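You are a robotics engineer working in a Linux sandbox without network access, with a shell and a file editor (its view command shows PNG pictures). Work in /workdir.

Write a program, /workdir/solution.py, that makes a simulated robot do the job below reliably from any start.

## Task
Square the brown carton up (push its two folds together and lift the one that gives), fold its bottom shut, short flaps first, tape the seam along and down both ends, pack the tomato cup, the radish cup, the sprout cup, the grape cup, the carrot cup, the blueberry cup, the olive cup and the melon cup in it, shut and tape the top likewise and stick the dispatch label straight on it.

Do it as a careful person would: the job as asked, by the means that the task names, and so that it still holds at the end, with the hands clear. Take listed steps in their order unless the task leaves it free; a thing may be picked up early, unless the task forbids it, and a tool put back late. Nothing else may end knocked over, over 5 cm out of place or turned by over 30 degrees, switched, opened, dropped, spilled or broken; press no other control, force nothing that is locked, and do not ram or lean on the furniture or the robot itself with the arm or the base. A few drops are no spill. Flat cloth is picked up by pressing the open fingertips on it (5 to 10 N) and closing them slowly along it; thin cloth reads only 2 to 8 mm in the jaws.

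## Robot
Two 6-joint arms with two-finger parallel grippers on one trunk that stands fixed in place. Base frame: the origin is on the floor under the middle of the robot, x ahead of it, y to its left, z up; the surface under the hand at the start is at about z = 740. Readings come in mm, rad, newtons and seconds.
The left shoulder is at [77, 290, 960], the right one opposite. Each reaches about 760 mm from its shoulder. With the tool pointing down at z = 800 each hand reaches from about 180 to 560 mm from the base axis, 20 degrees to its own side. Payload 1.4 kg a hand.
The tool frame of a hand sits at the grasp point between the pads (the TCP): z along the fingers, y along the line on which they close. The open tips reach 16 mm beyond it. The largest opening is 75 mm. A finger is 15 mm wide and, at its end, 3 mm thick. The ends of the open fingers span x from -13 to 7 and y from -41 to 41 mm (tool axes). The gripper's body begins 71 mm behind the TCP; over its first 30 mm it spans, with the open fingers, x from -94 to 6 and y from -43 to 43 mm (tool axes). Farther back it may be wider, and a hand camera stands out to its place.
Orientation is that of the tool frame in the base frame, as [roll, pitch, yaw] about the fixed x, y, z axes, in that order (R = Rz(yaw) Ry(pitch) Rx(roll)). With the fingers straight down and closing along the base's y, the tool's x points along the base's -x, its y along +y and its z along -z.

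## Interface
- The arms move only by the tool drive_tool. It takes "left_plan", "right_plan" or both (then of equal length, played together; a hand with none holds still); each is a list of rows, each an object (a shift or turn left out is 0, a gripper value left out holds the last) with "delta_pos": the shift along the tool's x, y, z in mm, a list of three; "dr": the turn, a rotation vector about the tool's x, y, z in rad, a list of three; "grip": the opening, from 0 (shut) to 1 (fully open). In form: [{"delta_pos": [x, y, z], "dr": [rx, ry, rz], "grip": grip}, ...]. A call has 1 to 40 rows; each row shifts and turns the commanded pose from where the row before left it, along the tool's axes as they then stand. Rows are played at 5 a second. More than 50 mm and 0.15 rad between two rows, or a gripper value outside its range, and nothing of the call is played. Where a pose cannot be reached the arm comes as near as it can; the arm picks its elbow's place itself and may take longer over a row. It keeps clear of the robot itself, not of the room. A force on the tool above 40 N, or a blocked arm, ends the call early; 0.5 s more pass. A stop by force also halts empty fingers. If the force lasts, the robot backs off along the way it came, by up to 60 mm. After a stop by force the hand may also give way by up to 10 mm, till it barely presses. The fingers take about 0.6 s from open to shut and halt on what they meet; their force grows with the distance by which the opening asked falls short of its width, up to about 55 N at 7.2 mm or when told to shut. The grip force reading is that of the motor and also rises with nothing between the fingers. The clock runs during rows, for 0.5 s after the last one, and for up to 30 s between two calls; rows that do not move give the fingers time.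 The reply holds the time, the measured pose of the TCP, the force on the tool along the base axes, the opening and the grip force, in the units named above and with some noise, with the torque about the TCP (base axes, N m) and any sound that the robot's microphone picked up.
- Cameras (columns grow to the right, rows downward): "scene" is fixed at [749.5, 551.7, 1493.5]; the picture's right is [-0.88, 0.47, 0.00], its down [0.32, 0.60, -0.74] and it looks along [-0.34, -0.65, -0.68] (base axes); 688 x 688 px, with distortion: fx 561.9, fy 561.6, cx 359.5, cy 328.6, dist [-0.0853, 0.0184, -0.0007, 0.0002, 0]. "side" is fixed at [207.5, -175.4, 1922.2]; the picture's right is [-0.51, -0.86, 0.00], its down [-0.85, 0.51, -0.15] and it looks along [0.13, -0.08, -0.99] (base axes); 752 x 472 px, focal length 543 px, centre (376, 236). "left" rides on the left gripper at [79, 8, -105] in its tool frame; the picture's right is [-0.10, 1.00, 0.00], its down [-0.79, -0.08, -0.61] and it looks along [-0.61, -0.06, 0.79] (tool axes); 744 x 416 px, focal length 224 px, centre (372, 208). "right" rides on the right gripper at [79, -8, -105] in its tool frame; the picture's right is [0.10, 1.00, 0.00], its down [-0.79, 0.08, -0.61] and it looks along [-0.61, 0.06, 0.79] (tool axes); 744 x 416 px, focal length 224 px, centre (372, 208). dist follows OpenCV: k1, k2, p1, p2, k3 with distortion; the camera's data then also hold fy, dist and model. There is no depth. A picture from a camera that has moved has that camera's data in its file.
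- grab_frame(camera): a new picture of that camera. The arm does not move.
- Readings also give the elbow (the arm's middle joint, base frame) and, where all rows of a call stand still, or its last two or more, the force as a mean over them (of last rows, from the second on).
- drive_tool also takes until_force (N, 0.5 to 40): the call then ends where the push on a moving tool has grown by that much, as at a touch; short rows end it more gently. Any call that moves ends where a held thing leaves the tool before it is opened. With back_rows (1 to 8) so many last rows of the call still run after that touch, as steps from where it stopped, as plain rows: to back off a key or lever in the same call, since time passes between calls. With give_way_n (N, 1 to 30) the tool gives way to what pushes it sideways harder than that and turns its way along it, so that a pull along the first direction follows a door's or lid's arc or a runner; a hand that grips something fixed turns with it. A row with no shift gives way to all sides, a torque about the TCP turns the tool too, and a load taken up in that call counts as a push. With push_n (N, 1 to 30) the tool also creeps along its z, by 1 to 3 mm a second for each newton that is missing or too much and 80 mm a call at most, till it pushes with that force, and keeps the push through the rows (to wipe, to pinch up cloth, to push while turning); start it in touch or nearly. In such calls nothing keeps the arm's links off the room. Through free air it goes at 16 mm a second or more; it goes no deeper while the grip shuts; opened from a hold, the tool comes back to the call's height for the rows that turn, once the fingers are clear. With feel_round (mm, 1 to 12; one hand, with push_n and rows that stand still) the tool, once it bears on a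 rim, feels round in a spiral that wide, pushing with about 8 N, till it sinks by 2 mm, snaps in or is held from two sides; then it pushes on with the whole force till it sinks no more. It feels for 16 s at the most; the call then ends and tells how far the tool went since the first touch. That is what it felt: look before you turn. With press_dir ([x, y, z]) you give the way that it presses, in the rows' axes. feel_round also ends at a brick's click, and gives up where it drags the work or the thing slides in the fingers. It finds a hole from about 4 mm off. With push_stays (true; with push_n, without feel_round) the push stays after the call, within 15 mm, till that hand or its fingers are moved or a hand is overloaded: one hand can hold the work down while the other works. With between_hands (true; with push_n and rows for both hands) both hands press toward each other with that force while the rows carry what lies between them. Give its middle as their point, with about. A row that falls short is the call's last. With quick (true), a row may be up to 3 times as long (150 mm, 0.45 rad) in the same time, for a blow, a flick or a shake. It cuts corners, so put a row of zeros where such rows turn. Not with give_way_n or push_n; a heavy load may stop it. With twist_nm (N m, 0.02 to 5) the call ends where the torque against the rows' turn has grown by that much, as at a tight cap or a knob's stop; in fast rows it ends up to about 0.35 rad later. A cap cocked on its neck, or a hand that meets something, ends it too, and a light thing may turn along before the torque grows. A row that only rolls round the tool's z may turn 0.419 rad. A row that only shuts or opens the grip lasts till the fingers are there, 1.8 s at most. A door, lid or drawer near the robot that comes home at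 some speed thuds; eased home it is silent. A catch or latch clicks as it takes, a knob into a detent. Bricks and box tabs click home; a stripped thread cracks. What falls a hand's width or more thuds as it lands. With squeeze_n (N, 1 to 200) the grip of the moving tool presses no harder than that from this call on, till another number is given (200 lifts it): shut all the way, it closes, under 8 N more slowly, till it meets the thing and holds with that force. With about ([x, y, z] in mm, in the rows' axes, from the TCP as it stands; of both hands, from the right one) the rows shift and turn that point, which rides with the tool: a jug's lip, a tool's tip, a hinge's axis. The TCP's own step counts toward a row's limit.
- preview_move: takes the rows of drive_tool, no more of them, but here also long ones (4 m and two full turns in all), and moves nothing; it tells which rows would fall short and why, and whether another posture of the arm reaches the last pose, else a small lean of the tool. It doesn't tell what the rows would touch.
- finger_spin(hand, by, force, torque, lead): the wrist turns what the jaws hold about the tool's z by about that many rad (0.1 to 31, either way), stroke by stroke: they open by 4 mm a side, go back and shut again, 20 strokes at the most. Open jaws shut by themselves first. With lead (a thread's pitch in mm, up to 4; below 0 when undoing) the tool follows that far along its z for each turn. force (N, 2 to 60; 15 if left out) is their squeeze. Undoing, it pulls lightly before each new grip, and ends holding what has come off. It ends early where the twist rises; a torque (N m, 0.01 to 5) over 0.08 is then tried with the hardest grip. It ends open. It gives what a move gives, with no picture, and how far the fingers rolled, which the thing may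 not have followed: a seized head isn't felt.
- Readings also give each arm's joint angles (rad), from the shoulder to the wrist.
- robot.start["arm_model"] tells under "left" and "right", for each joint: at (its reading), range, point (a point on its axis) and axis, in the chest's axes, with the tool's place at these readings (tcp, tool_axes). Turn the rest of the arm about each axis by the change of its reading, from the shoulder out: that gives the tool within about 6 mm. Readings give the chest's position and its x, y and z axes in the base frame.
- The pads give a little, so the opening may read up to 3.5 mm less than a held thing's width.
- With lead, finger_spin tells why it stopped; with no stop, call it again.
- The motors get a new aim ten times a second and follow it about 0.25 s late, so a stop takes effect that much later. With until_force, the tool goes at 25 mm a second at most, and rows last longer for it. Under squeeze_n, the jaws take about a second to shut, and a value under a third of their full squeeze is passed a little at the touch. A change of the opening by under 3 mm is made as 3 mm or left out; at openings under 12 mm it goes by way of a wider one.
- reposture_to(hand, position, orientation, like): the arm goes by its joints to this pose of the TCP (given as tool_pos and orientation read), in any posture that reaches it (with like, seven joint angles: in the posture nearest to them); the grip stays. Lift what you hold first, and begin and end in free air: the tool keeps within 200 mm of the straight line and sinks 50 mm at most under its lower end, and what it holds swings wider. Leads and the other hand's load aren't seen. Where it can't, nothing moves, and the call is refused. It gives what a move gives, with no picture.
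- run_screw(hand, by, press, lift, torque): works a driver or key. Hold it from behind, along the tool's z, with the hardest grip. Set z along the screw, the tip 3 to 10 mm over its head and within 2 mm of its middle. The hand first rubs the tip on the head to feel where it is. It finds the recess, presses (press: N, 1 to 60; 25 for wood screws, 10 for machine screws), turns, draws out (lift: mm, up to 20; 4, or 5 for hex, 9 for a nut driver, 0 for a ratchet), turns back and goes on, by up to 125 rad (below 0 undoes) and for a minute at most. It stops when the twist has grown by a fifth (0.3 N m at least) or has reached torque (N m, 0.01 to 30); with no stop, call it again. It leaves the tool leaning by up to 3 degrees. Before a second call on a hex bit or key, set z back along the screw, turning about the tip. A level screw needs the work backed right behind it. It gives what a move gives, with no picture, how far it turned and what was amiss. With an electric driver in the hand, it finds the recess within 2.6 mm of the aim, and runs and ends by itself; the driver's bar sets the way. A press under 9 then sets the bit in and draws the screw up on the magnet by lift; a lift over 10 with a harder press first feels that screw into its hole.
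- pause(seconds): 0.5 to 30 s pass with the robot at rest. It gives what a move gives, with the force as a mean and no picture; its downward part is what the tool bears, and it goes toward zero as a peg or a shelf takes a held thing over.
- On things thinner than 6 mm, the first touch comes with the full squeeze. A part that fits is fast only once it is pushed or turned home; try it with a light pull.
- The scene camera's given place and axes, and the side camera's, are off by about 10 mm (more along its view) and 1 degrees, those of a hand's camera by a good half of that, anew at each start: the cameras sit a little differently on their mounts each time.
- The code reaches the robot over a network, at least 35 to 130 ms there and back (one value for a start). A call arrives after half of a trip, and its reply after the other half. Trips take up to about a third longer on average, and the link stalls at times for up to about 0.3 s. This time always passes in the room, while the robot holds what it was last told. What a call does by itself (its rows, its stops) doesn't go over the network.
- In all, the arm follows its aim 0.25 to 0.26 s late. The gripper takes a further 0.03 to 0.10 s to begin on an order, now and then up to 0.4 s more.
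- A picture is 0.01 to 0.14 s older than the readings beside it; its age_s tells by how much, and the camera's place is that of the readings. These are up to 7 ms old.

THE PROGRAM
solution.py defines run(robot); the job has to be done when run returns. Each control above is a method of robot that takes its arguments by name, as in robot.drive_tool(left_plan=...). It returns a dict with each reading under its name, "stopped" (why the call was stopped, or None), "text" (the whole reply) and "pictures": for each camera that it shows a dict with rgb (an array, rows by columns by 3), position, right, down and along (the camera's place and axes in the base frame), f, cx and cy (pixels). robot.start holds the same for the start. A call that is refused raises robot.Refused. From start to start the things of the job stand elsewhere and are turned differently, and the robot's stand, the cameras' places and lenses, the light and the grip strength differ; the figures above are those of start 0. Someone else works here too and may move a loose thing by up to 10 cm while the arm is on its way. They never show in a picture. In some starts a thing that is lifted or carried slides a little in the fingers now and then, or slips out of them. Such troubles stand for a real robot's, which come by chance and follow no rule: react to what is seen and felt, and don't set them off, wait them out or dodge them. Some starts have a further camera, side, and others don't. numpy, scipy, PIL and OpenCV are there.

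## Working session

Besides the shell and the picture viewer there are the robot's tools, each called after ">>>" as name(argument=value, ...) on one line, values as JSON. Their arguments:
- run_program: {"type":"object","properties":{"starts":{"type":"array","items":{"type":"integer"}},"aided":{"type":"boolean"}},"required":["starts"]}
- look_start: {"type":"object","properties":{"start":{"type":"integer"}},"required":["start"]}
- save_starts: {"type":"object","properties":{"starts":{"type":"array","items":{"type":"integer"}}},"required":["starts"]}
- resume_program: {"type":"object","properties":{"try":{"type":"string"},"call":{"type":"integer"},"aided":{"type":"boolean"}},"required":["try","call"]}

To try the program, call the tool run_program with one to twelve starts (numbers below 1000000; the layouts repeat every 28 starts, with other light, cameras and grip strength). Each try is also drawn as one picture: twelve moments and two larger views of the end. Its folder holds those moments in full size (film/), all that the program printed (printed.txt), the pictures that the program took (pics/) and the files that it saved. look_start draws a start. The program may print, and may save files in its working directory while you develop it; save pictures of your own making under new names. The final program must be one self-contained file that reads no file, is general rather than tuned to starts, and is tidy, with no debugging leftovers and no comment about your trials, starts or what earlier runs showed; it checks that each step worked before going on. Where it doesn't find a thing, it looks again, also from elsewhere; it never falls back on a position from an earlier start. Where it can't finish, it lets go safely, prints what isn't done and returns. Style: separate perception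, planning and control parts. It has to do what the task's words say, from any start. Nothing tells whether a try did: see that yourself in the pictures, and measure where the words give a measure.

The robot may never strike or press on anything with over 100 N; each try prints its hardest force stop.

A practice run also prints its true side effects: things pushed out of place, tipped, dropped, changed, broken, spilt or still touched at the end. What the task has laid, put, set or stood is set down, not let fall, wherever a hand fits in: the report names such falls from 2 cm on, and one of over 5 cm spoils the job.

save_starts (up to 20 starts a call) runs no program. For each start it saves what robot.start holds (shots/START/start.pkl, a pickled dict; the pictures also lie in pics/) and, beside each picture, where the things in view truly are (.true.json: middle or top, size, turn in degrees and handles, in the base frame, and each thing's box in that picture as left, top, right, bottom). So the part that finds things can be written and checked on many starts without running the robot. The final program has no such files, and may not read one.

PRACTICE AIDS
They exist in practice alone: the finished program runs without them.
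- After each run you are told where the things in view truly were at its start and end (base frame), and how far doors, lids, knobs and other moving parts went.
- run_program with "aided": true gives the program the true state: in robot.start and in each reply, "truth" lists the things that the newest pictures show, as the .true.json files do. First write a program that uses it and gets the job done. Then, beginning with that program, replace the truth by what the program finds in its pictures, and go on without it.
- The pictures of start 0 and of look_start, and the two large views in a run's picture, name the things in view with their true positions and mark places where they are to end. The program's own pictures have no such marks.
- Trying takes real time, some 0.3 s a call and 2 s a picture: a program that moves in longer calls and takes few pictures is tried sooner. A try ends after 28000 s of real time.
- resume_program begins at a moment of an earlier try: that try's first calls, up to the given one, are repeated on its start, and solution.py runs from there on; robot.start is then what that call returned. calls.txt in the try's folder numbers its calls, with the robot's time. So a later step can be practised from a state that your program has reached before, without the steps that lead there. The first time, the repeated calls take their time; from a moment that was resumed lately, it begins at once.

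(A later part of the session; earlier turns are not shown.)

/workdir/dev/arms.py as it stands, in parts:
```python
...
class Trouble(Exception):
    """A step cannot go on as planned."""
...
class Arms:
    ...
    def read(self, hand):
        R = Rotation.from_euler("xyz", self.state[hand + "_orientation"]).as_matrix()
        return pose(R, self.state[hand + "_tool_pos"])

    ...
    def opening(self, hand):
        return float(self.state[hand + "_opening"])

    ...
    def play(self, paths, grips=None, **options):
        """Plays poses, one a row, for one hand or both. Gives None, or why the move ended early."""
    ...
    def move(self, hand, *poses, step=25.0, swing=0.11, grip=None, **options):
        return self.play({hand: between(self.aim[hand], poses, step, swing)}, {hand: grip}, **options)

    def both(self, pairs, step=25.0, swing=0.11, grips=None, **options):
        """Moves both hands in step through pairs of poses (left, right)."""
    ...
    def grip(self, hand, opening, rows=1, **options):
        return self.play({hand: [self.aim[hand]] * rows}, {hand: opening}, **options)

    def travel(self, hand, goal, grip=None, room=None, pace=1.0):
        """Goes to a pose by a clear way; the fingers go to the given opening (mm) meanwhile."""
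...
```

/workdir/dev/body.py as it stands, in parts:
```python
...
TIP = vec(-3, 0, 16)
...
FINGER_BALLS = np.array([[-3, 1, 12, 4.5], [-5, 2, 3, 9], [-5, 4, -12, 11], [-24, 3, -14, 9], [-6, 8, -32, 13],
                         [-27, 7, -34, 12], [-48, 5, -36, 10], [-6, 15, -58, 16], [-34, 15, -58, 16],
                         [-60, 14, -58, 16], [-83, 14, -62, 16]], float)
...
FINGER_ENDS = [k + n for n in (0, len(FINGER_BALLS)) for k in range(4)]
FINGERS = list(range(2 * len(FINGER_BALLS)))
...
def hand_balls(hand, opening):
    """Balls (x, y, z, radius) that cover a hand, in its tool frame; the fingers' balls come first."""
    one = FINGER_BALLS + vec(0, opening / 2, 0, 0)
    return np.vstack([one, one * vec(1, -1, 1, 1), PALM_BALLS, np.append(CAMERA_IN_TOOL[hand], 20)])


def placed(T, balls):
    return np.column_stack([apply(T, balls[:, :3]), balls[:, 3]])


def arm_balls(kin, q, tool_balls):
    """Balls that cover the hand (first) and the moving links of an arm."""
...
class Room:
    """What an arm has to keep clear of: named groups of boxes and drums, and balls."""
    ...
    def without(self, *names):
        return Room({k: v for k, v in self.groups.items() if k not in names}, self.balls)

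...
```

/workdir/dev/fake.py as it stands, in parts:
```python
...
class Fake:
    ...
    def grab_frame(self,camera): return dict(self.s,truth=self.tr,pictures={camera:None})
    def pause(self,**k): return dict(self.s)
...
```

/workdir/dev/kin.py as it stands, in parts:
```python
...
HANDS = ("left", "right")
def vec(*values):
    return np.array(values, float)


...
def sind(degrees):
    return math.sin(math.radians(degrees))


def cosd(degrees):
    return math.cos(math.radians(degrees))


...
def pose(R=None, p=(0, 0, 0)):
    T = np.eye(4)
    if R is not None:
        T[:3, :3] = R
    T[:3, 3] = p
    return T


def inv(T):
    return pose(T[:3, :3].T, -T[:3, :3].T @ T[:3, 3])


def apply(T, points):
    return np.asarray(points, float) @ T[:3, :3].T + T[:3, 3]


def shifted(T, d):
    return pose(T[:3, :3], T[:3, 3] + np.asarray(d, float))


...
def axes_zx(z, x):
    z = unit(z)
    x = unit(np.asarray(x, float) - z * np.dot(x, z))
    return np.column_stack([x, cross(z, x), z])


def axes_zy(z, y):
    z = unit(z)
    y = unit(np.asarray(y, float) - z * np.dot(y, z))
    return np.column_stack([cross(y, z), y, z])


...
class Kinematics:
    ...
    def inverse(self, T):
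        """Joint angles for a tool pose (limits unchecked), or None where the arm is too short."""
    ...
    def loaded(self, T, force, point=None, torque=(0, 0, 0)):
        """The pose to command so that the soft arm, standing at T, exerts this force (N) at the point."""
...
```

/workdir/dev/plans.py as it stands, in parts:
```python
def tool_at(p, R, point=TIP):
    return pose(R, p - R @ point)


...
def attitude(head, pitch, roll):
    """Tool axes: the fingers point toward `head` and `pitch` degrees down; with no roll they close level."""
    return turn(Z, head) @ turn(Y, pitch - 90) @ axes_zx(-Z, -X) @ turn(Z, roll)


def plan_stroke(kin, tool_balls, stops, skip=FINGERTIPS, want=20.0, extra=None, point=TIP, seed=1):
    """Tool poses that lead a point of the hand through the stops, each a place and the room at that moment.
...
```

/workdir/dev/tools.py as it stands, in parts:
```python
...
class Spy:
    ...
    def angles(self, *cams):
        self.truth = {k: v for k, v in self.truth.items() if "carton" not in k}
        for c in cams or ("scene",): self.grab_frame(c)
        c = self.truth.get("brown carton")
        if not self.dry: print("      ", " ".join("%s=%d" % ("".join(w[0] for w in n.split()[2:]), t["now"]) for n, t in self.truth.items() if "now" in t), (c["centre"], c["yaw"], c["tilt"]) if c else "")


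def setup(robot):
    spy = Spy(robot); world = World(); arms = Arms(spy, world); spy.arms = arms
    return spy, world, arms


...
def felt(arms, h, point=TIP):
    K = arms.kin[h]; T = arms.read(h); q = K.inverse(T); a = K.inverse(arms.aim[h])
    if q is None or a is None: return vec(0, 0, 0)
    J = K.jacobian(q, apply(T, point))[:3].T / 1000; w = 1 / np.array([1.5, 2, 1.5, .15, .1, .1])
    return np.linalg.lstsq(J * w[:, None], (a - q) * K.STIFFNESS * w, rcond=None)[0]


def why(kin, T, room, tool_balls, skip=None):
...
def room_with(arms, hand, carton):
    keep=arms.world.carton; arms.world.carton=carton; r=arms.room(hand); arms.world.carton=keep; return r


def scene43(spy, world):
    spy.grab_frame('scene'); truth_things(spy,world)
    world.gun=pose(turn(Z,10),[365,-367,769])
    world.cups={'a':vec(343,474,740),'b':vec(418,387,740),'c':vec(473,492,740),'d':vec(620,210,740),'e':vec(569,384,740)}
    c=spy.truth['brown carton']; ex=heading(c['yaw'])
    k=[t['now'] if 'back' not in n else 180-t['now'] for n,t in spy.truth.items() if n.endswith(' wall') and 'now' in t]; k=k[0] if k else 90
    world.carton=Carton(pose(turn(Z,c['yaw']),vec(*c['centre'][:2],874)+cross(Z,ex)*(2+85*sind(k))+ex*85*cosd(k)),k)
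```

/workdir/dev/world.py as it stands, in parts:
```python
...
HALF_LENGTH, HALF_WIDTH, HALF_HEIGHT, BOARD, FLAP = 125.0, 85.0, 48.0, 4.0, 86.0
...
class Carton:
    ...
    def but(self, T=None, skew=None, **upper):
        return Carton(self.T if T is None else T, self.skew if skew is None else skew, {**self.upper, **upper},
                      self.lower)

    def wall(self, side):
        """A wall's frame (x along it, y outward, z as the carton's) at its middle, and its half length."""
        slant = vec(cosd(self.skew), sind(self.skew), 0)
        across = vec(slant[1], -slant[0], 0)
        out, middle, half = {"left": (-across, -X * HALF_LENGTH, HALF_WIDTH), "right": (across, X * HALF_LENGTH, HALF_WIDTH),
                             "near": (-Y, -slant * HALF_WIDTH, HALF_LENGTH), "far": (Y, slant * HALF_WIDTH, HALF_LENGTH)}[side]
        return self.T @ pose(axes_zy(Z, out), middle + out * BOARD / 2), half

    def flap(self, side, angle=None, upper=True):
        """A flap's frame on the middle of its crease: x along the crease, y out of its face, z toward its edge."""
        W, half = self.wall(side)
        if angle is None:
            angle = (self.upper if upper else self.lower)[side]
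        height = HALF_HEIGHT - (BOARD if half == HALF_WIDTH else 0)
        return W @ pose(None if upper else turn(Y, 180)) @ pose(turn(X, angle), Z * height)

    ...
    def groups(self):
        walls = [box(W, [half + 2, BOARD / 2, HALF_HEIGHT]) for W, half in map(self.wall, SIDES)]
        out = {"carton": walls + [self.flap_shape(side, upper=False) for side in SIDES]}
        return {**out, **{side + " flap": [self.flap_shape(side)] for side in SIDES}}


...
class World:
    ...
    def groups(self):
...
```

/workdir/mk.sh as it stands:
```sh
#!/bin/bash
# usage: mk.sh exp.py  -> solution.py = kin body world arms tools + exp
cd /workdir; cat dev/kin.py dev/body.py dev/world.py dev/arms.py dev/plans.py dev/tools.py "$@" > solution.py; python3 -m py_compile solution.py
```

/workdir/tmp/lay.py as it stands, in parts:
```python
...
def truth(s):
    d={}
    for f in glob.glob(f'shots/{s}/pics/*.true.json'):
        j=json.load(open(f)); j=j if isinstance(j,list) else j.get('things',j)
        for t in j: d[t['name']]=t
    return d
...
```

```bash
cd /workdir
cat > dev/e16.py <<'E'


def hook(c, side, angle, w=40, lean=20, r=64, off=0.0, along=0.0):
    """The outer finger's pad on the flap's outer face."""
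    W = c.wall(side)[0]
    z = -W[:3, 1] * sind(lean) - W[:3, 2] * cosd(lean)
    R = axes_zx(z, -c.T[:3, 1])
    s = np.sign(R[:, 1] @ W[:3, 1])
    return pose(R, apply(c.flap(side, angle), [along, BOARD / 2 + off, r]) - R @ vec(0, s * w / 2, 15)), vec(0, s * w / 2, 15)


def fold_short(spy, world, arms, F0=3.5, w=40):
    c=world.carton
    P=lambda h,a,off=0,r=62: hook(c,h,a,w,off=off,r=r,along=-8)[0]
    pt={h:hook(c,h,0,w)[1] for h in HANDS}
    if spy.dry:
        for h in HANDS: print([why(arms.kin[h],P(h,a),room_with(arms,h,c.but(left=a,right=a)).without(h+' flap'),hand_balls(h,w),FINGER_ENDS)[:24] for a in (0,30,60,70)])
    for h in HANDS: arms.travel(h,P(h,0,14,115),grip=w)
    arms.both([[P(h,0,14) for h in HANDS]],step=12)
    F={h:F0 for h in HANDS}
    nv=lambda h,a: -c.flap(h,a)[:3,1]
    aim=lambda h,a,f: arms.kin[h].loaded(P(h,a),nv(h,a)*f,apply(P(h,a),pt[h]))
    def go(al,ar,use=HANDS,adapt=True):
        A=dict(left=al,right=ar)
        arms.both([[aim(h,A[h],F[h] if h in use else 0) for h in HANDS]],step=8,swing=0.08); s=''
        for h in use:
            T,n=P(h,A[h]),nv(h,A[h]); d=apply(T,pt[h])-apply(arms.read(h),pt[h])
            give=(apply(aim(h,A[h],1),pt[h])-apply(T,pt[h]))@n
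            s+=' %s%d F%.1f lag %.0f %s f%s'%(h[0],A[h],F[h],d@n,np.round(d).astype(int),felt(arms,h,pt[h]))
            if adapt: F[h]=float(np.clip(F[h]+0.6*(d@n)/(give+0.4),2,9))
        if not spy.dry: print(s,end=''); 
        spy.angles('scene')
        k=[t['now'] for n,t in spy.truth.items() if n.endswith('t wall')]
        if k and abs(k[0]-90)>25: raise Trouble('collapse')
    go(0,0,adapt=False)
    for a in (12,24,36,48,60): go(a,a)
    arms.both([[P(h,a,off) for h in HANDS] for a,off in ((40,0),(25,10))]); spy.angles('scene')
    arms.both([[shifted(arms.aim[h],Z*70) for h in HANDS]]); spy.angles('scene')


def run(robot):
    spy,world,arms=setup(robot); spy.verbose=False
    arms.move('right',arms.aim['right']@pose(None,-Z*35)); scene43(spy,world); c=world.carton=world.carton.but(skew=88)
    fold_short(spy,world,arms)
    spy.grab_frame('side')
E
./mk.sh dev/e16.py && python3 dev/fake.py 43 98 | cut -c1-250
```

```text
['j3 0.19 far flap/b17 46 ', 'j3 0.23 far flap/b10 21 ', 'j3 0.33 far flap/b10 -2 ', 'j3 0.37 far flap/b10 -5 ']
['j3 0.17 far flap/b17 34 ', 'j3 0.19 far flap/b21 19 ', 'j3 0.28 far flap/b21 -4 ', 'j3 0.32 far flap/b21 -13']Traceback (most recent call last):
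  File "/workdir/dev/fake.py", line 37, in <module>
    G['run'](Fake(st,tr))
    ~~~~~~~~^^^^^^^^^^^^^
  File "solution.py", line 945, in run
    fold_short(spy,world,arms)
    ~~~~~~~~~~^^^^^^^^^^^^^^^^
  File "solution.py", line 919, in fold_short
    for h in HANDS: arms.travel(h,P(h,0,14,115),grip=w)
                    ~~~~~~~~~~~^^^^^^^^^^^^^^^^^^^^^^^^
  File "solution.py", line 595, in travel
    raise Trouble("a pose is out of the %s arm's reach" % hand)
sol.Trouble: a pose is out of the left arm's reach
```

>>> resume_program(try="043_start11", call=98, aided=true)

```text
start 11: the program crashed; ended at 120 s after 2 calls; force stops 0; side effects: none; picture: runs/049_start11/film.png
truly, at the start (base frame, mm): brown carton middle [435.0, 65.0, 742.0], turned -90.0 degrees; tomato cup middle [408.0, 251.0, 770.0], turned 72.0 degrees; brown carton inside top [393.0, 65.0, 828.0], turned -90.0 degrees; radish cup middle [323.0, -532.0, 770.0], turned 174.0 degrees; sprout cup middle [404.0, 373.0, 770.0], turned 97.0 degrees; grape cup middle [504.0, 273.0, 770.0], turned 157.0 degrees; carrot cup middle [660.0, 352.0, 770.0], turned 110.0 degrees; blueberry cup middle [569.0, 384.0, 770.0], turned 164.0 degrees; olive cup middle [620.0, 210.0, 770.0], turned -94.0 degrees; melon cup middle [778.0, 278.0, 770.0], turned -145.0 degrees; dispatch label middle [510.0, -475.0, 815.0], turned -90.0 degrees; brown carton back bottom flap middle [344.0, -105.0, 752.0], turned to 0.0 degrees (shut 90.0, open 0.0); brown carton front bottom flap middle [344.0, 65.0, 742.0], turned to 0.0 degrees (shut 90.0, open 0.0); brown carton left bottom flap middle [348.0, 105.0, 749.0], turned to 0.0 degrees (shut 90.0, open 0.0); brown carton back wall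 middle [435.0, -105.0, 752.0], turned to 178.0 degrees (shut 90.0, open 0.0); brown carton left wall middle [435.0, 105.0, 749.0], turned to 2.0 degrees (shut 90.0, open 0.0)
truly, at the end (base frame, mm): brown carton middle [306.0, 25.0, 874.0], turned -89.0 degrees; tomato cup middle [346.0, 475.0, 770.0], turned 82.0 degrees; brown carton inside top [393.0, 26.0, 916.0], turned -89.0 degrees; radish cup middle [323.0, -532.0, 770.0], turned 174.0 degrees; sprout cup middle [414.0, 380.0, 770.0], turned 100.0 degrees; grape cup middle [475.0, 489.0, 770.0], turned 155.0 degrees; carrot cup middle [660.0, 352.0, 770.0], turned 110.0 degrees; blueberry cup middle [569.0, 384.0, 770.0], turned 164.0 degrees; olive cup middle [620.0, 210.0, 770.0], turned -94.0 degrees; melon cup middle [778.0, 278.0, 770.0], turned -145.0 degrees; dispatch label middle [510.0, -475.0, 815.0], turned -90.0 degrees; brown carton back bottom flap middle [477.0, 1.0, 965.0], turned to 1.5 degrees (shut 90.0, open 0.0); brown carton right bottom flap middle [393.0, -114.0, 961.0], turned to -0.0 degrees (shut 90.0, open 0.0); brown carton front bottom flap middle [306.0, 25.0, 965.0], turned to 0.5 degrees (shut 90.0, open 0.0); brown carton back wall middle [478.0, 1.0, 874.0], turned to 99.0 degrees (shut 90.0, open 0.0); brown carton left bottom flap middle [391.0, 140.0, 961.0], turned to 0.0 degrees (shut 90.0, open 0.0)
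truly, parts that move: brown carton back bottom flap turns from 90 (shut) to 0 (open) degrees: 0 at the start, 0 to 1.5 on the way, 1.5 at the end; brown carton front bottom flap turns from 90 (shut) to 0 (open) degrees: 0 at the start, 0 to 0.5 on the way, 0.5 at the end; brown carton left bottom flap turns from 90 (shut) to 0 (open) degrees: 0 at the start, 0 to 0 on the way, 0 at the end; brown carton back wall turns from 90 (shut) to 0 (open) degrees: 178 at the start, 99 to 178 on the way, 99 at the end; brown carton left wall turns from 90 (shut) to 0 (open) degrees: 2 at the start, 2 to 2 on the way, 2 at the end; brown carton right bottom flap turns from 90 (shut) to 0 (open) degrees: -0 at the start, -0 to -0 on the way, -0 at the end
Traceback (most recent call last):
  File "solution.py", line 945, in run
    fold_short(spy,world,arms)
    ~~~~~~~~~~^^^^^^^^^^^^^^^^
  File "solution.py", line 919, in fold_short
    for h in HANDS: arms.travel(h,P(h,0,14,115),grip=w)
                    ~~~~~~~~~~~^^^^^^^^^^^^^^^^^^^^^^^^
  File "solution.py", line 595, in travel
    raise Trouble("a pose is out of the %s arm's reach" % hand)
<run_path>.Trouble: a pose is out of the left arm's reach
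```

```bash
cd /workdir; sed -i 's/def hook(c, side, angle, w=40, lean=20/def hook(c, side, angle, w=40, lean=35/; s/F0=3.5, w=40/F0=3.5, w=60/; s/P(h,0,14,115),grip=w/P(h,0,30,70),grip=w/; s/(12,24,36,48,60)/(12,24,36,46,55)/; s/shifted(arms.aim\[h\],Z\*70)/arms.aim[h]@pose(None,-Z*50)/' dev/e16.py; ./mk.sh dev/e16.py && python3 dev/fake.py 43 98 | cut -c1-250
```

```text
['j3 0.29 far flap/b6 52 a', 'j3 0.37 far flap/b10 23 ', 'j3 0.49 far flap/b10 -2 ', 'j3 0.53 far flap/b10 -5 ']
['j3 0.32 far flap/b17 39 ', 'j3 0.38 far flap/b21 20 ', 'j3 0.49 far flap/b21 -10', 'j3 0.54 far flap/b21 -14']
```

```bash
cd /workdir; sed -i 's/    R = axes_zx(z, -c.T\[:3, 1\])/    R = axes_zx(z + c.T[:3, 1] * 0.2, -c.T[:3, 1])/' dev/e16.py; ./mk.sh dev/e16.py && python3 dev/fake.py 43 98 | cut -c1-250
```

```text
['j3 0.58 far flap/b6 64 a', 'j3 0.65 far flap/b10 42 ', 'j3 0.77 far flap/b10 17 ', 'j3 0.81 far flap/b10 14 ']
['j3 0.62 far flap/b17 52 ', 'j3 0.68 far flap/b17 33 ', 'j3 0.79 far flap/b21 4 a', 'j3 0.83 far flap/b21 -2 ']
```

>>> resume_program(try="043_start11", call=98, aided=true)

```text
start 11: the program ran to its end; ended at 137 s after 22 calls; force stops 0; side effects: none; picture: runs/050_start11/film.png
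truly, at the start (base frame, mm): brown carton middle [435.0, 65.0, 742.0], turned -90.0 degrees; tomato cup middle [408.0, 251.0, 770.0], turned 72.0 degrees; brown carton inside top [393.0, 65.0, 828.0], turned -90.0 degrees; radish cup middle [323.0, -532.0, 770.0], turned 174.0 degrees; sprout cup middle [404.0, 373.0, 770.0], turned 97.0 degrees; grape cup middle [504.0, 273.0, 770.0], turned 157.0 degrees; carrot cup middle [660.0, 352.0, 770.0], turned 110.0 degrees; blueberry cup middle [569.0, 384.0, 770.0], turned 164.0 degrees; olive cup middle [620.0, 210.0, 770.0], turned -94.0 degrees; melon cup middle [778.0, 278.0, 770.0], turned -145.0 degrees; dispatch label middle [510.0, -475.0, 815.0], turned -90.0 degrees; brown carton back bottom flap middle [344.0, -105.0, 752.0], turned to 0.0 degrees (shut 90.0, open 0.0); brown carton front bottom flap middle [344.0, 65.0, 742.0], turned to 0.0 degrees (shut 90.0, open 0.0); brown carton left bottom flap middle [348.0, 105.0, 749.0], turned to 0.0 degrees (shut 90.0, open 0.0); brown carton back wall middle [435.0, -105.0, 752.0], turned to 178.0 degrees (shut 90.0, open 0.0); brown carton left wall middle [435.0, 105.0, 749.0], turned to 2.0 degrees (shut 90.0, open 0.0)
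truly, at the end (base frame, mm): brown carton middle [306.0, 18.0, 874.0], turned -89.0 degrees; tomato cup middle [346.0, 475.0, 770.0], turned 82.0 degrees; brown carton inside top [393.0, 20.0, 916.0], turned -89.0 degrees; radish cup middle [323.0, -532.0, 770.0], turned 174.0 degrees; sprout cup middle [414.0, 380.0, 770.0], turned 100.0 degrees; grape cup middle [475.0, 489.0, 770.0], turned 155.0 degrees; carrot cup middle [660.0, 352.0, 770.0], turned 110.0 degrees; blueberry cup middle [569.0, 384.0, 770.0], turned 164.0 degrees; olive cup middle [620.0, 210.0, 770.0], turned -94.0 degrees; melon cup middle [778.0, 278.0, 770.0], turned -145.0 degrees; dispatch label middle [510.0, -475.0, 815.0], turned -90.0 degrees; brown carton right bottom flap middle [395.0, -95.0, 957.0], turned to 25.1 degrees (shut 90.0, open 0.0); brown carton left bottom flap middle [390.0, 122.0, 957.0], turned to 24.9 degrees (shut 90.0, open 0.0); brown carton front bottom flap middle [305.0, 18.0, 965.0], turned to -1.5 degrees (shut 90.0, open 0.0); brown carton right wall middle [395.0, -114.0, 874.0], turned to 85.5 degrees (shut 90.0, open 0.0); brown carton left wall middle [391.0, 140.0, 874.0], turned to 85.5 degrees (shut 90.0, open 0.0)
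truly, parts that move: brown carton back bottom flap turns from 90 (shut) to 0 (open) degrees: 0 at the start, -6.4 to 1.5 on the way, -6.3 at the end; brown carton front bottom flap turns from 90 (shut) to 0 (open) degrees: 0 at the start, -6.2 to 0.5 on the way, -1.5 at the end; brown carton left bottom flap turns from 90 (shut) to 0 (open) degrees: 0 at the start, 0 to 54.8 on the way, 24.9 at the end; brown carton back wall turns from 90 (shut) to 0 (open) degrees: 178 at the start, 99 to 178 on the way, 99 at the end; brown carton left wall turns from 90 (shut) to 0 (open) degrees: 2 at the start, 2 to 85.5 on the way, 85.5 at the end; brown carton right bottom flap turns from 90 (shut) to 0 (open) degrees: -0 at the start, -0 to 54.9 on the way, 25.1 at the end; brown carton right wall turns from 90 (shut) to 0 (open) degrees: 81 at the start, 81 to 85.5 on the way, 85.5 at the end
 l0 F3.5 lag -5 [ 1  5 -2] f[ 0.1 -1.  -0.1] r0 F3.5 lag -4 [ 0 -4 -6] f[ 1.4  5.4 -7.6]       lbf=0 rbf=1 lw=81 bbf=1 fbf=0 ([306.0, 25.0, 874.0], -89.0, 90)
 l12 F3.5 lag -2 [ 1  2 -2] f[ 0.2 -2.5 -1.6] r12 F3.5 lag 0 [ 0  0 -4] f[ 1.2  5.7 -7.2]       lbf=9 rbf=8 fbf=0 bbf=0 lw=81 ([306.0, 25.0, 874.0], -89.0, 90)
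 l24 F3.1 lag 3 [ 1 -3  0] f[ 0.5 -4.9 -3.8] r24 F3.6 lag 6 [ 1  6 -2] f[ 1.7  8.2 -9.3]       lbf=16 rbf=14 fbf=0 bbf=0 lw=81 ([307.0, 23.0, 874.0], -88.0, 90)
 l36 F4.0 lag 3 [ 2 -3  0] f[ 0.4 -4.6 -4.1] r36 F5.5 lag 5 [ 1  4 -3] f[  1.2   8.6 -10. ]       lbf=29 rbf=29 fbf=-2 bbf=-2 lw=81 ([307.0, 23.0, 874.0], -88.0, 90)
 l46 F5.2 lag 0 [ 3 -1  0] f[ 0.4 -3.7 -3.6] r46 F7.8 lag 4 [ 0  3 -3] f[  1.2   9.  -12.2]       lbf=44 rbf=42 fbf=-5 bbf=-5 lw=81 ([307.0, 23.0, 874.0], -88.0, 90)
 l55 F5.4 lag 2 [ 3 -2  0] f[ 0.5 -4.3 -6. ] r55 F9.0 lag 3 [ 2  2 -2] f[  0.9   6.9 -11.1]       lbf=54 rbf=54 fbf=-6 bbf=-6 lw=83 ([306.0, 22.0, 874.0], -89.0, 90)
       lbf=24 rbf=25 fbf=-1 lw=85 rw=85 ([306.0, 18.0, 874.0], -89.0, 90)
       rbf=25 lbf=24 fbf=-1 rw=85 lw=85 ([306.0, 18.0, 874.0], -89.0, 90)
```

```bash
cd /workdir
cat > dev/e17.py <<'E'


def plan_fold(spy, world, arms, hands, sides, angles, r=64, along=(0,0), w=(44,44), hooks=(1,1)):
    c=world.carton; out={}; other=None
    seq=[angles[0]]+list(angles)
    for hand,side,al,wd,hk in zip(hands,sides,along,w,hooks):
        balls=hand_balls(hand,wd); kin=arms.kin[hand]
        def place(a,off): return apply(c.flap(side,a),[al,BOARD/2+off,r+(8 if off else 0)])
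        def room(k,a):
            keep=world.carton; world.carton=c.but(**{s:a for s in sides}); g=world.groups(); world.carton=keep
            return Room(g,None if other is None else other[k])
        stops=[(place(a,0 if k else 24),room(k,a)) for k,a in enumerate(seq)]
        best=None
        for s in ((1 if hand=='left' else -1,) if hk else (1,)):
            def extra(k,T):
                n=-c.flap(side,seq[k])[:3,1]@T[:3,:3]
                v=3*(max(0,0.35+s*n[1])+max(0,0.05-n[0])) if hk and 0<k and seq[k]<=60 else 0
                if other is None:
                    b=placed(inv(c.T)@T,balls)[4:]; m=1 if hand=='left' else -1
                    if hk: v+=max(0,1-(-m*b[:,0]-b[:,3]).min()/12)
                    else: b=b[len(FINGERS):]; v+=0.5*max(0,1-(-m*b[:,0]-b[:,3]).min()/12)
                return v
            n0=0 if s>0 else len(FINGER_BALLS)
            skip=list(range(n0,n0+4)) if hk else FINGERS if side=='far' else FINGER_ENDS
            point=vec(0,s*wd/2,15) if hk else TIP
            P,v=plan_stroke(kin,balls,stops,skip,want=14,extra=extra,point=point)
            if best is None or v<best[0]: best=(v,P,point,skip)
        v,P,point,skip=best
        print('fold',hand,side,round(v,2),P[0][:3,2],P[-1][:3,2],P[0][:3,0],P[-1][:3,0])
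        if spy.dry: print([why(kin,T,st[1],balls,skip) for T,st in list(zip(P,stops))[::2]])
        out[hand]=(P,[-c.flap(side,a)[:3,1] for a in seq],point,wd)
        other=[arm_balls(kin,kin.inverse(T),balls) for T in P]
    return out


def fold(spy, arms, plan, F0):
    F={h:F0 for h in HANDS}
    for h in plan: arms.travel(h,plan[h][0][0],grip=plan[h][3])
    n=len(plan['left'][0])
    for k in range(1,n):
        aim=lambda h,f: arms.kin[h].loaded(plan[h][0][k],plan[h][1][k]*f,apply(plan[h][0][k],plan[h][2]))
        arms.both([[aim(h,F[h]*(0.5 if k==1 else 1)) for h in HANDS]],step=8)
        s=''
        for h in HANDS:
            T,nv,pt=plan[h][0][k],plan[h][1][k],plan[h][2]; d=apply(T,pt)-apply(arms.read(h),pt)
            give=(apply(aim(h,1),pt)-apply(T,pt))@nv
            s+=' %s F%.1f lag %.0f f%s'%(h[0],F[h],d@nv,np.round(felt(arms,h,pt)).astype(int))
            if k>1: F[h]=float(np.clip(F[h]+0.6*(d@nv)/(give+0.4),2,13))
        if not spy.dry: print(k,s,end='')
        spy.angles('scene')
        kk=[t['now'] for n,t in spy.truth.items() if n.endswith('t wall')]
        if kk and abs(kk[0]-90)>25: raise Trouble('collapse')
    arms.both([[plan[h][0][k] for h in HANDS] for k in range(n-2,1,-1)]+[[plan[h][0][0] for h in HANDS]],step=20); spy.angles('scene')


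def run(robot):
    spy,world,arms=setup(robot); spy.verbose=False
    arms.move('right',arms.aim['right']@pose(None,-Z*35)); scene43(spy,world); c=world.carton=world.carton.but(skew=88)
    plan=plan_fold(spy,world,arms,HANDS,('left','right'),[0,15,30,45,60,75,90,105],along=(-20,-20))
    fold(spy,arms,plan,5)
    scene43(spy,world); c=world.carton=world.carton.but(left=60,right=60)
    arms.play({h:[arms.aim[h]] for h in HANDS},dict(left=0,right=0))
    plan=plan_fold(spy,world,arms,HANDS,('far','near'),[0,15,30,45,60,75,88],r=64,w=(0,0),hooks=(0,0))
    fold(spy,arms,plan,7)
    spy.grab_frame('side')
E
./mk.sh dev/e17.py && python3 dev/fake.py 43 98 | cut -c1-250
```

```text
fold left left 0.8 [ 0.1 -0.4 -0.9] [ 0.1 -0.3 -1. ] [-1.  -0.1 -0.1] [-1.  -0.2 -0. ]
['j3 0.39 left flap/b11 10', 'j3 0.44 left flap/b12 20', 'j3 0.48 left flap/b12 16', 'j3 0.55 left flap/b12 18', 'j3 0.63 near flap/b33 3']
fold right right 0.83 [ 0.5  0.4 -0.7] [ 0.3  0.5 -0.8] [-0.8  0.2 -0.5] [-0.5 -0.7 -0.5]
['j3 0.97 right flap/b0 9 arm 220', 'j3 0.94 right flap/b2 18 arm 136', 'j3 0.92 right flap/b1 10 arm 78', 'j3 0.94 right flap/b1 7 arm 32', 'j3 0.99 right flap/b0 8 arm 18']
fold left far 0.0 [ 0.1 -0.6 -0.7] [ 0.  -0.6 -0.8] [-1.  -0.2  0. ] [-1.  -0.2  0.1]
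['j2 0.41 far flap/b22 26', 'j3 0.56 far flap/b22 19', 'j3 0.63 far flap/b22 28', 'j3 0.71 left flap/b22 26']
fold right near 0.22 [ 0.2  0.3 -0.9] [ 0.4  0.3 -0.9] [-0.8  0.6 -0. ] [-0.8  0.5 -0.2]
['j3 0.50 near flap/b17 24 arm 80', 'j3 0.60 near flap/b16 12 arm 36', 'j3 0.72 near flap/b16 21 arm 11', 'j5 0.83 right flap/b16 23 arm 12']
```

>>> resume_program(try="043_start11", call=98, aided=true)

```text
start 11: the program ran to its end; ended at 173 s after 43 calls; force stops 0; side effects: cup carton back bottom is still touched; cup carton front bottom is still touched; picture: runs/051_start11/film.png
truly, at the start (base frame, mm): brown carton middle [435.0, 65.0, 742.0], turned -90.0 degrees; tomato cup middle [408.0, 251.0, 770.0], turned 72.0 degrees; brown carton inside top [393.0, 65.0, 828.0], turned -90.0 degrees; radish cup middle [323.0, -532.0, 770.0], turned 174.0 degrees; sprout cup middle [404.0, 373.0, 770.0], turned 97.0 degrees; grape cup middle [504.0, 273.0, 770.0], turned 157.0 degrees; carrot cup middle [660.0, 352.0, 770.0], turned 110.0 degrees; blueberry cup middle [569.0, 384.0, 770.0], turned 164.0 degrees; olive cup middle [620.0, 210.0, 770.0], turned -94.0 degrees; melon cup middle [778.0, 278.0, 770.0], turned -145.0 degrees; dispatch label middle [510.0, -475.0, 815.0], turned -90.0 degrees; brown carton back bottom flap middle [344.0, -105.0, 752.0], turned to 0.0 degrees (shut 90.0, open 0.0); brown carton front bottom flap middle [344.0, 65.0, 742.0], turned to 0.0 degrees (shut 90.0, open 0.0); brown carton left bottom flap middle [348.0, 105.0, 749.0], turned to 0.0 degrees (shut 90.0, open 0.0); brown carton back wall middle [435.0, -105.0, 752.0], turned to 178.0 degrees (shut 90.0, open 0.0); brown carton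 left wall middle [435.0, 105.0, 749.0], turned to 2.0 degrees (shut 90.0, open 0.0)
truly, at the end (base frame, mm): brown carton middle [349.0, 4.0, 874.0], turned -78.0 degrees; tomato cup middle [346.0, 475.0, 770.0], turned 82.0 degrees; brown carton inside top [434.0, 22.0, 916.0], turned -78.0 degrees; radish cup middle [323.0, -532.0, 770.0], turned 174.0 degrees; sprout cup middle [414.0, 380.0, 770.0], turned 100.0 degrees; grape cup middle [475.0, 489.0, 770.0], turned 155.0 degrees; carrot cup middle [660.0, 352.0, 770.0], turned 110.0 degrees; blueberry cup middle [569.0, 384.0, 770.0], turned 164.0 degrees; olive cup middle [620.0, 210.0, 770.0], turned -94.0 degrees; melon cup middle [778.0, 278.0, 770.0], turned -145.0 degrees; dispatch label middle [510.0, -475.0, 815.0], turned -90.0 degrees; brown carton back bottom flap middle [516.0, 38.0, 965.0], turned to 4.2 degrees (shut 90.0, open 0.0); brown carton front bottom flap middle [352.0, 4.0, 965.0], turned to 3.2 degrees (shut 90.0, open 0.0); brown carton right bottom flap middle [453.0, -64.0, 935.0], turned to 67.1 degrees (shut 90.0, open 0.0); brown carton back wall middle [519.0, 38.0, 874.0], turned to 90.8 degrees (shut 90.0, open 0.0); brown carton front top flap middle [349.0, 4.0, 783.0], turned to -0.1 degrees (shut 90.0, open 0.0)
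truly, parts that move: brown carton back bottom flap turns from 90 (shut) to 0 (open) degrees: 0 at the start, 0 to 5.3 on the way, 4.2 at the end; brown carton front bottom flap turns from 90 (shut) to 0 (open) degrees: 0 at the start, 0 to 4.1 on the way, 3.2 at the end; brown carton left bottom flap turns from 90 (shut) to 0 (open) degrees: 0 at the start, 0 to 116.4 on the way, 59.7 at the end; brown carton back wall turns from 90 (shut) to 0 (open) degrees: 178 at the start, 88.4 to 178 on the way, 90.8 at the end; brown carton left wall turns from 90 (shut) to 0 (open) degrees: 2 at the start, 2 to 91.6 on the way, 91.6 at the end; brown carton right bottom flap turns from 90 (shut) to 0 (open) degrees: -0 at the start, -0 to 130.3 on the way, 67.1 at the end; brown carton right wall turns from 90 (shut) to 0 (open) degrees: 81 at the start, 81 to 91.6 on the way, 91.6 at the end; brown carton front top flap turns from 90 (shut) to 0 (open) degrees: -1.4 at the start, -1.4 to -0.1 on the way, -0.1 at the end
=0 rw=91 lw=91 ([306.0, 8.0, 874.0], -89.0, 90)
7  l F4.7 lag 0 f[ 0  0 -5] r F7.9 lag -4 f[ 1  1 -8]       rbf=109 lbf=95 rw=91 lw=91 fbf=0 ([305.0, 8.0, 874.0], -89.0, 90)
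8  l F4.8 lag -0 f[ 0  1 -5] r F6.8 lag -8 f[  2   3 -10]       rbf=130 lbf=116 rw=91 lw=91 fbf=0 ([305.0, 8.0, 874.0], -89.0, 90)
       lbf=59 rbf=67 rw=91 lw=91 bbf=1 ([306.0, 8.0, 874.0], -89.0, 90)
fold left far 0.0 [ 0.2 -0.6 -0.8] [ 0.2 -0.6 -0.8] [-0.9  0.2 -0.4] [-0.9  0.2 -0.4]
fold right near 0.0 [ 0.7  0.2 -0.6] [ 0.7  0.2 -0.6] [-0.6 -0.1 -0.8] [-0.6 -0.1 -0.8]
1  l F7.0 lag 3 f[-4  1 -1] r F7.0 lag 4 f[10  2 -6]       fbf=4 bbf=5 bw=90 lbf=59 rbf=67 ([306.0, 0.0, 874.0], -85.0, 90)
2  l F7.0 lag 19 f[-11   2  -2] r F7.0 lag 14 f[15  2 -4]       fbf=4 bbf=5 bw=90 lbf=59 rbf=67 ([309.0, -11.0, 874.0], -81.0, 90)
3  l F9.4 lag 35 f[-15   2  -7] r F11.6 lag 15 f[21  3 -6]       fbf=4 bbf=5 bw=90 rbf=67 lbf=59 ([309.0, -11.0, 874.0], -81.0, 90)
 33 158.9 fold:943         L[ 494   20 1009] e[108 -19  47] a30 F[0 0 3] o0.4 R[294 -24 952] e[-47 -20 -18] a14 F[-3 -1  2] o0.0 stopped in row 4 (left hand): the arm was blocked (hand on something o
4  l F13.0 lag 70 f[0 0 0] r F13.0 lag 12 f[0 0 0]       fbf=3 bbf=3 bw=90 rbf=67 lbf=59 ([317.0, -11.0, 874.0], -80.0, 90)
 35 162.6 fold:943         L[ 504   20 1014] e[120 -22  69] a34 F[0 1 3] o0.5 R[306 -30 943] e[-35 -22  -6] a9 F[-1  1  2] o0.0 stopped in row 15 (left hand): the arm was blocked (hand on something 
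5  l F13.0 lag 88 f[0 0 0] r F13.0 lag 1 f[0 0 0]       bbf=5 fbf=3 bw=90 rbf=67 lbf=59 ([329.0, -12.0, 874.0], -79.0, 90)
 37 166.3 fold:943         L[ 515   21 1019] e[126 -23  91] a37 F[0 1 3] o0.4 R[318 -28 936] e[-21 -17  11] a5 F[-2  0  4] o0.0 stopped in row 15 (left hand): the arm was blocked (hand on something 
6  l F13.0 lag 98 f[0 0 0] r F13.0 lag -4 f[0 0 0]       bbf=4 fbf=3 rbf=67 bw=90 lbf=59 ([341.0, -10.0, 874.0], -77.0, 90)
 39 170.0 fold:943         L[ 526   22 1026] e[129 -23 112] a40 F[0 0 4] o0.4 R[329 -23 929] e[ -7 -12  20] a3 F[-1  0  4] o0.0 stopped in row 15 (left hand): the arm was blocked (hand on something 
7  l F13.0 lag 99 f[0 0 0] r F11.8 lag -5 f[0 0 0]       bbf=2 fbf=2 rbf=67 bw=90 ftf=-1 ([354.0, -7.0, 874.0], -77.0, 90)
 41 172.4 fold:954         L[ 523   20 1025] e[23 -7 20] a32 F[ 5 -2  5] o0.4 R[322 -14 929] e[ 56 -19 -73] a11 F[-1  0  2] o0.0 stopped in row 9 (left hand): the arm was blocked (hand on something o
       bbf=3 fbf=2 rbf=67 bw=90 ftf=0 ([349.0, 4.0, 874.0], -78.0, 90)
```

```bash
cd /workdir
python3 - <<'E'
for l in open('/workdir/runs/051_start11/log.txt'):
    d=eval(l)
    if d['n']>0 and d['n']<28: s=d['s']; print(d['n'],s['t'],d['tag'],s['left_tool_pos'],end=' | ')
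E
sed -n '99,126p' runs/051_start11/calls.txt | tr '\n' ';'
```

```text
1 119.8 run [301.3, 330.6, 984.7] | 3 124.2 fold> [370.1, 153.7, 1011.9] | 4 127.7 fold> [370.0, 153.7, 1012.0] | 5 129.1 fold [368.1, 123.9, 1006.7] | 7 130.6 fold [368.2, 106.3, 1005.3] | 9 131.8 fold [368.9, 96.4, 997.6] | 11 133.2 fold [369.2, 80.9, 987.8] | 13 134.5 fold [369.7, 68.2, 974.4] | 15 135.8 fold [371.2, 61.4, 959.9] | 17 137.2 fold [371.5, 59.1, 941.4] | 19 138.5 fold [372.4, 63.0, 923.9] | 21 142.2 fold [369.9, 152.7, 1010.7] | 24 145.7 run [369.1, 152.6, 1012.0] | 25 149.3 fold> [501.7, 27.9, 1007.1] | 26 152.1 fold> [502.0, 28.0, 1007.7] | 27 153.7 fold [478.3, 25.1, 1000.2] | 99 119.8 s drive_tool;100 120.0 s grab_frame;101 124.2 s drive_tool;102 127.7 s drive_tool;103 129.1 s drive_tool;104 129.3 s grab_frame;105 130.6 s drive_tool;106 130.8 s grab_frame;107 131.8 s drive_tool;108 131.9 s grab_frame;109 133.2 s drive_tool;110 133.2 s grab_frame;111 134.5 s drive_tool;112 134.6 s grab_frame;113 135.8 s drive_tool;114 135.9 s grab_frame;115 137.2 s drive_tool;116 137.2 s grab_frame;117 138.5 s drive_tool;118 138.6 s grab_frame;119 142.2 s drive_tool;120 142.3 s grab_frame;121 142.4 s grab_frame;122 145.7 s drive_tool;123 149.3 s drive_tool;124 152.1 s drive_tool;125 153.7 s drive_tool;126 153.8 s grab_frame;
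```

```bash
cd /workdir; cat > dev/e18.py <<'E'


def run(robot):
    spy,world,arms=setup(robot); spy.verbose=False
    scene43(spy,world); c=world.carton=world.carton.but(left=59,right=67); h='right'; kin=arms.kin[h]
    arms.move('left',shifted(arms.aim['left'],vec(0,120,0))); arms.grip(h,0)
    R=attitude(80,62,-80)
    P=lambda a,off=0: tool_at(apply(c.flap('right',a),[0,2+off,66]),R)
    L=lambda a: kin.loaded(P(a),-c.flap('right',a)[:3,1]*4,apply(P(a),TIP))
    if spy.dry: print([why(kin,P(a),room_with(arms,h,c.but(right=a)),hand_balls(h,0),FINGER_ENDS) for a in (60,90,120)],R[:,0])
    arms.travel(h,P(55,15))
    for wait in (0,0,25,25):
        arms.move(h,*[L(a) for a in (75,90,105,120)],step=10)
        if wait: arms.state=spy.pause(seconds=wait)
        spy.angles(); arms.move(h,*[P(a) for a in (100,80,60)],P(55,15)); spy.angles()
    arms.state=spy.pause(seconds=20); spy.angles()
    w=75
    def S(inner,depth,w):
        R=axes_zy(-Z*cosd(22)-X*sind(22),Y); p=apply(c.flap('right',0),[40,-inner,-depth])
        return pose(R,p-R@vec(0,w/2,15))
    if spy.dry: print([why(kin,S(60,d,75),room_with(arms,h,c.but(right=150)),hand_balls(h,75),FINGERS) for d in (-45,0,45)])
    arms.travel(h,S(52,-48,75),grip=75)
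    arms.move(h,S(58,0,75),kin.loaded(S(58,45,75),-Z*4),step=8); spy.angles()
    for w in (50,30,15,8):
        arms.move(h,S(w/2+2+max(0,w-40)*0.4,50,w),grip=w,step=3,squeeze_n=20); print(w,arms.opening(h)); spy.angles()
    arms.move(h,S(58,45,75),grip=75,step=5); arms.move(h,S(52,-45,75),step=12); spy.angles()
E
./mk.sh dev/e18.py && sed -n 1,40p dev/fake.py | grep -n "def \|argv" ; python3 dev/fake.py 51 121 | cut -c1-250
```

```text
9:    def __init__(self,state,tr):
13:    def grab_frame(self,camera): return dict(self.s,truth=self.tr,pictures={camera:None})
14:    def pause(self,**k): return dict(self.s)
15:    def drive_tool(self,**k):
28:if sys.argv[1]=='start':
29:    st=pickle.load(open(f'shots/{sys.argv[2]}/start.pkl','rb')); tr=list(truth(int(sys.argv[2])).values())
31:    run=glob.glob(f'runs/{int(sys.argv[1]):03d}_*')[0]; t=float(open(run+'/calls.txt').read().split('\n')[int(sys.argv[2])-1].split()[1])
['j5 -0.12 near flap/b10 -2 arm 288', 'j5 -0.10 near flap/b24 -21 arm 276', 'j5 -0.12 near flap/b24 -21 arm 284'] [ 0.9 -0.3 -0.1]Traceback (most recent call last):
  File "/workdir/dev/fake.py", line 37, in <module>
    G['run'](Fake(st,tr))
    ~~~~~~~~^^^^^^^^^^^^^
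  File "solution.py", line 912, in run
    arms.travel(h,P(55,15))
    ~~~~~~~~~~~^^^^^^^^^^^^
  File "solution.py", line 595, in travel
    raise Trouble("a pose is out of the %s arm's reach" % hand)
sol.Trouble: a pose is out of the right arm's reach
```

```bash
cd /workdir; sed -i 's/attitude(80,62,-80)/attitude(88,66,0)/' dev/e18.py; ./mk.sh dev/e18.py; python3 dev/fake.py 51 121 | cut -c1-250
```

```text
['j3 0.43 right flap/b4 34 arm 245', 'j3 0.56 right flap/b15 32 arm 232', 'j3 0.69 right flap/b15 17 arm 241'] [-0.  -0.9 -0.4]
['j3 -0.42 far flap/b24 7 arm 267', 'j3 -0.19 far flap/b24 -1 arm 269', 'j3 -0.02 far flap/b34 -12 arm 277']Traceback (most recent call last):
  File "/workdir/dev/fake.py", line 37, in <module>
    G['run'](Fake(st,tr))
    ~~~~~~~~^^^^^^^^^^^^^
  File "solution.py", line 923, in run
    arms.travel(h,S(52,-48,75),grip=75)
    ~~~~~~~~~~~^^^^^^^^^^^^^^^^^^^^^^^^
  File "solution.py", line 595, in travel
    raise Trouble("a pose is out of the %s arm's reach" % hand)
sol.Trouble: a pose is out of the right arm's reach
```

```bash
cd /workdir; python3 - <<'E'
s=open('dev/e18.py').read()
s=s[:s.index("    w=75\n")]+'''    arms.travel(h,tool_at(apply(c.wall('right')[0],[0,20,10]),attitude(75,25,0))); arms.move(h,tool_at(apply(c.wall('right')[0],[0,3,10]),attitude(75,25,0)),step=6)
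    h='left'; kin=arms.kin[h]; arms.grip(h,0)
    P=lambda a,off=0: tool_at(apply(c.flap('right',a),[0,2+off,62]),attitude(-90,np.interp(a,[60,120,170],[70,66,55]),0))
    if spy.dry: print([why(kin,P(a),room_with(arms,h,c.but(right=a)),hand_balls(h,0),FINGER_ENDS) for a in (60,90,120,150,170)])
    arms.travel(h,P(60,15))
    for top in (150,175):
        arms.move(h,*[L(a) for a in range(75,top+1,12)],L(top),step=10); print(felt(arms,h)); spy.angles()
        arms.move(h,*[P(a) for a in range(top-20,60,-20)],P(60,15)); spy.angles()
'''
open('dev/e18.py','w').write(s)
E
./mk.sh dev/e18.py; python3 dev/fake.py 51 121 | cut -c1-250
```

```text
['j3 0.43 right flap/b4 34 arm 245', 'j3 0.56 right flap/b15 32 arm 232', 'j3 0.69 right flap/b15 17 arm 241'] [-0.  -0.9 -0.4]
['j3 0.19 right flap/b15 22 arm 42', 'j3 0.42 left flap/b33 17 arm 30', 'j3 0.58 left flap/b33 -16 arm 17', 'j3 0.80 carton/b6 11 arm 10', 'j3 0.91 carton/b6 -5 arm 2']
 28 171.9 run>:922         L[393 -62 978] e[0 0 0] a0 F[0 0 0] o0.0 !! left margin 0.05 q=[0.8, 0.92, 0.48, 1.49, 1.33, -0.73]
[-0.  0.  0.]
 31 177.7 run:925          L[393 -62 978] e[0 0 0] a0 F[0 0 0] o0.0 !! left margin 0.05 q=[0.8, 0.92, 0.48, 1.49, 1.33, -0.73]
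[-0.  0.  0.]
 35 184.5 run:925          L[393 -62 978] e[0 0 0] a0 F[0 0 0] o0.0 !! left margin 0.05 q=[0.8, 0.92, 0.48, 1.49, 1.33, -0.73]
```

```bash
cd /workdir; sed -i 's/\[60,120,170\],\[70,66,55\]/[60,120,170],[66,76,60]/' dev/e18.py; ./mk.sh dev/e18.py; python3 dev/fake.py 51 121 | cut -c1-250 | head -3
```

```text
['j3 0.43 right flap/b4 34 arm 245', 'j3 0.56 right flap/b15 32 arm 232', 'j3 0.69 right flap/b15 17 arm 241'] [-0.  -0.9 -0.4]
['j3 0.32 right flap/b15 20 arm 48', 'j3 0.34 left flap/b33 24 arm 24', 'j3 0.31 left flap/b33 9 arm -0', 'j3 0.61 carton/b6 4 arm 1', 'j3 0.78 carton/b17 -7 arm -7']
[ 0. -0. -0.]
```

>>> resume_program(try="051_start11", call=121, aided=true)

```text
start 11: the program crashed; ended at 243 s after 26 calls; force stops 0; side effects: cup carton right bottom is still touched; picture: runs/052_start11/film.png
truly, at the start (base frame, mm): brown carton middle [435.0, 65.0, 742.0], turned -90.0 degrees; tomato cup middle [408.0, 251.0, 770.0], turned 72.0 degrees; brown carton inside top [393.0, 65.0, 828.0], turned -90.0 degrees; radish cup middle [323.0, -532.0, 770.0], turned 174.0 degrees; sprout cup middle [404.0, 373.0, 770.0], turned 97.0 degrees; grape cup middle [504.0, 273.0, 770.0], turned 157.0 degrees; carrot cup middle [660.0, 352.0, 770.0], turned 110.0 degrees; blueberry cup middle [569.0, 384.0, 770.0], turned 164.0 degrees; olive cup middle [620.0, 210.0, 770.0], turned -94.0 degrees; melon cup middle [778.0, 278.0, 770.0], turned -145.0 degrees; dispatch label middle [510.0, -475.0, 815.0], turned -90.0 degrees; brown carton back bottom flap middle [344.0, -105.0, 752.0], turned to 0.0 degrees (shut 90.0, open 0.0); brown carton front bottom flap middle [344.0, 65.0, 742.0], turned to 0.0 degrees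 (shut 90.0, open 0.0); brown carton left bottom flap middle [348.0, 105.0, 749.0], turned to 0.0 degrees (shut 90.0, open 0.0); brown carton back wall middle [435.0, -105.0, 752.0], turned to 178.0 degrees (shut 90.0, open 0.0); brown carton left wall middle [435.0, 105.0, 749.0], turned to 2.0 degrees (shut 90.0, open 0.0)
truly, at the end (base frame, mm): brown carton middle [305.0, -58.0, 874.0], turned -89.0 degrees; tomato cup middle [346.0, 475.0, 770.0], turned 82.0 degrees; brown carton inside top [392.0, -57.0, 916.0], turned -89.0 degrees; radish cup middle [323.0, -532.0, 770.0], turned 174.0 degrees; sprout cup middle [414.0, 380.0, 770.0], turned 100.0 degrees; grape cup middle [475.0, 489.0, 770.0], turned 155.0 degrees; carrot cup middle [660.0, 352.0, 770.0], turned 110.0 degrees; blueberry cup middle [569.0, 384.0, 770.0], turned 164.0 degrees; olive cup middle [620.0, 210.0, 770.0], turned -94.0 degrees; melon cup middle [778.0, 278.0, 770.0], turned -145.0 degrees; dispatch label middle [510.0, -475.0, 815.0], turned -90.0 degrees; brown carton right bottom flap middle [394.0, -147.0, 901.0], turned to 112.7 degrees (shut 90.0, open 0.0); brown carton right wall middle [393.0, -187.0, 874.0], turned to 87.7 degrees (shut 90.0, open 0.0); brown carton back wall middle [479.0, -62.0, 874.0], turned to 92.3 degrees (shut 90.0, open 0.0); brown carton back bottom flap middle [478.0, -62.0, 965.0], turned to 0.7 degrees (shut 90.0, open 0.0); brown carton right top flap middle [393.0, -187.0, 786.0], turned to 0.1 degrees (shut 90.0, open 0.0)
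truly, parts that move: brown carton back bottom flap turns from 90 (shut) to 0 (open) degrees: 0 at the start, 0 to 1.5 on the way, 0.7 at the end; brown carton front bottom flap turns from 90 (shut) to 0 (open) degrees: 0 at the start, 0 to 0.5 on the way, 0.4 at the end; brown carton left bottom flap turns from 90 (shut) to 0 (open) degrees: 0 at the start, 0 to 116.4 on the way, 59.4 at the end; brown carton back wall turns from 90 (shut) to 0 (open) degrees: 178 at the start, 88.4 to 178 on the way, 92.3 at the end; brown carton left wall turns from 90 (shut) to 0 (open) degrees: 2 at the start, 2 to 91.6 on the way, 91.6 at the end; brown carton right bottom flap turns from 90 (shut) to 0 (open) degrees: -0 at the start, -0 to 130.3 on the way, 112.7 at the end; brown carton right wall turns from 90 (shut) to 0 (open) degrees: 81 at the start, 81 to 91.6 on the way, 87.7 at the end; brown carton right top flap turns from 90 (shut) to 0 (open) degrees: 0.1 at the start, 0.1 to 0.1 on the way, 0.1 at the end
       rbf=85 bw=92 rw=87 bbf=1 fbf=0 ([304.0, -55.0, 874.0], -89.0, 90)
       rbf=80 bbf=1 fbf=0 lbf=59 bw=92 ([304.0, -55.0, 874.0], -89.0, 90)
       rbf=80 bw=92 rw=87 fbf=0 bbf=1 ([305.0, -57.0, 874.0], -89.0, 90)
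       rbf=80 bbf=1 fbf=0 lbf=59 bw=92 ([305.0, -57.0, 874.0], -89.0, 90)
       rbf=80 bw=92 rw=87 bbf=1 fbf=0 ([305.0, -58.0, 874.0], -89.0, 90)
       rbf=80 bbf=1 fbf=0 lbf=59 bw=92 ([305.0, -58.0, 874.0], -89.0, 90)
       rbf=79 bw=92 rw=87 fbf=0 bbf=1 ([305.0, -58.0, 874.0], -89.0, 90)
       rbf=79 bbf=1 fbf=0 lbf=59 bw=92 ([305.0, -58.0, 874.0], -89.0, 90)
       rbf=79 bbf=1 fbf=0 lbf=59 bw=92 ([305.0, -58.0, 874.0], -89.0, 90)
Traceback (most recent call last):
  File "solution.py", line 918, in run
    arms.travel(h,tool_at(apply(c.wall('right')[0],[0,20,10]),attitude(75,25,0))); arms.move(h,tool_at(apply(c.wall('right')[0],[0,3,10]),attitude(75,25,0)),step=6)
    ~~~~~~~~~~~^^^^^^^^^^^^^^^^^^^^^^^^^^^^^^^^^^^^^^^^^^^^^^^^^^^^^^^^^^^^^^^^^^
  File "solution.py", line 620, in travel
    raise Trouble("no clear way for the %s arm" % hand)
<run_path>.Trouble: no clear way for the right arm
```

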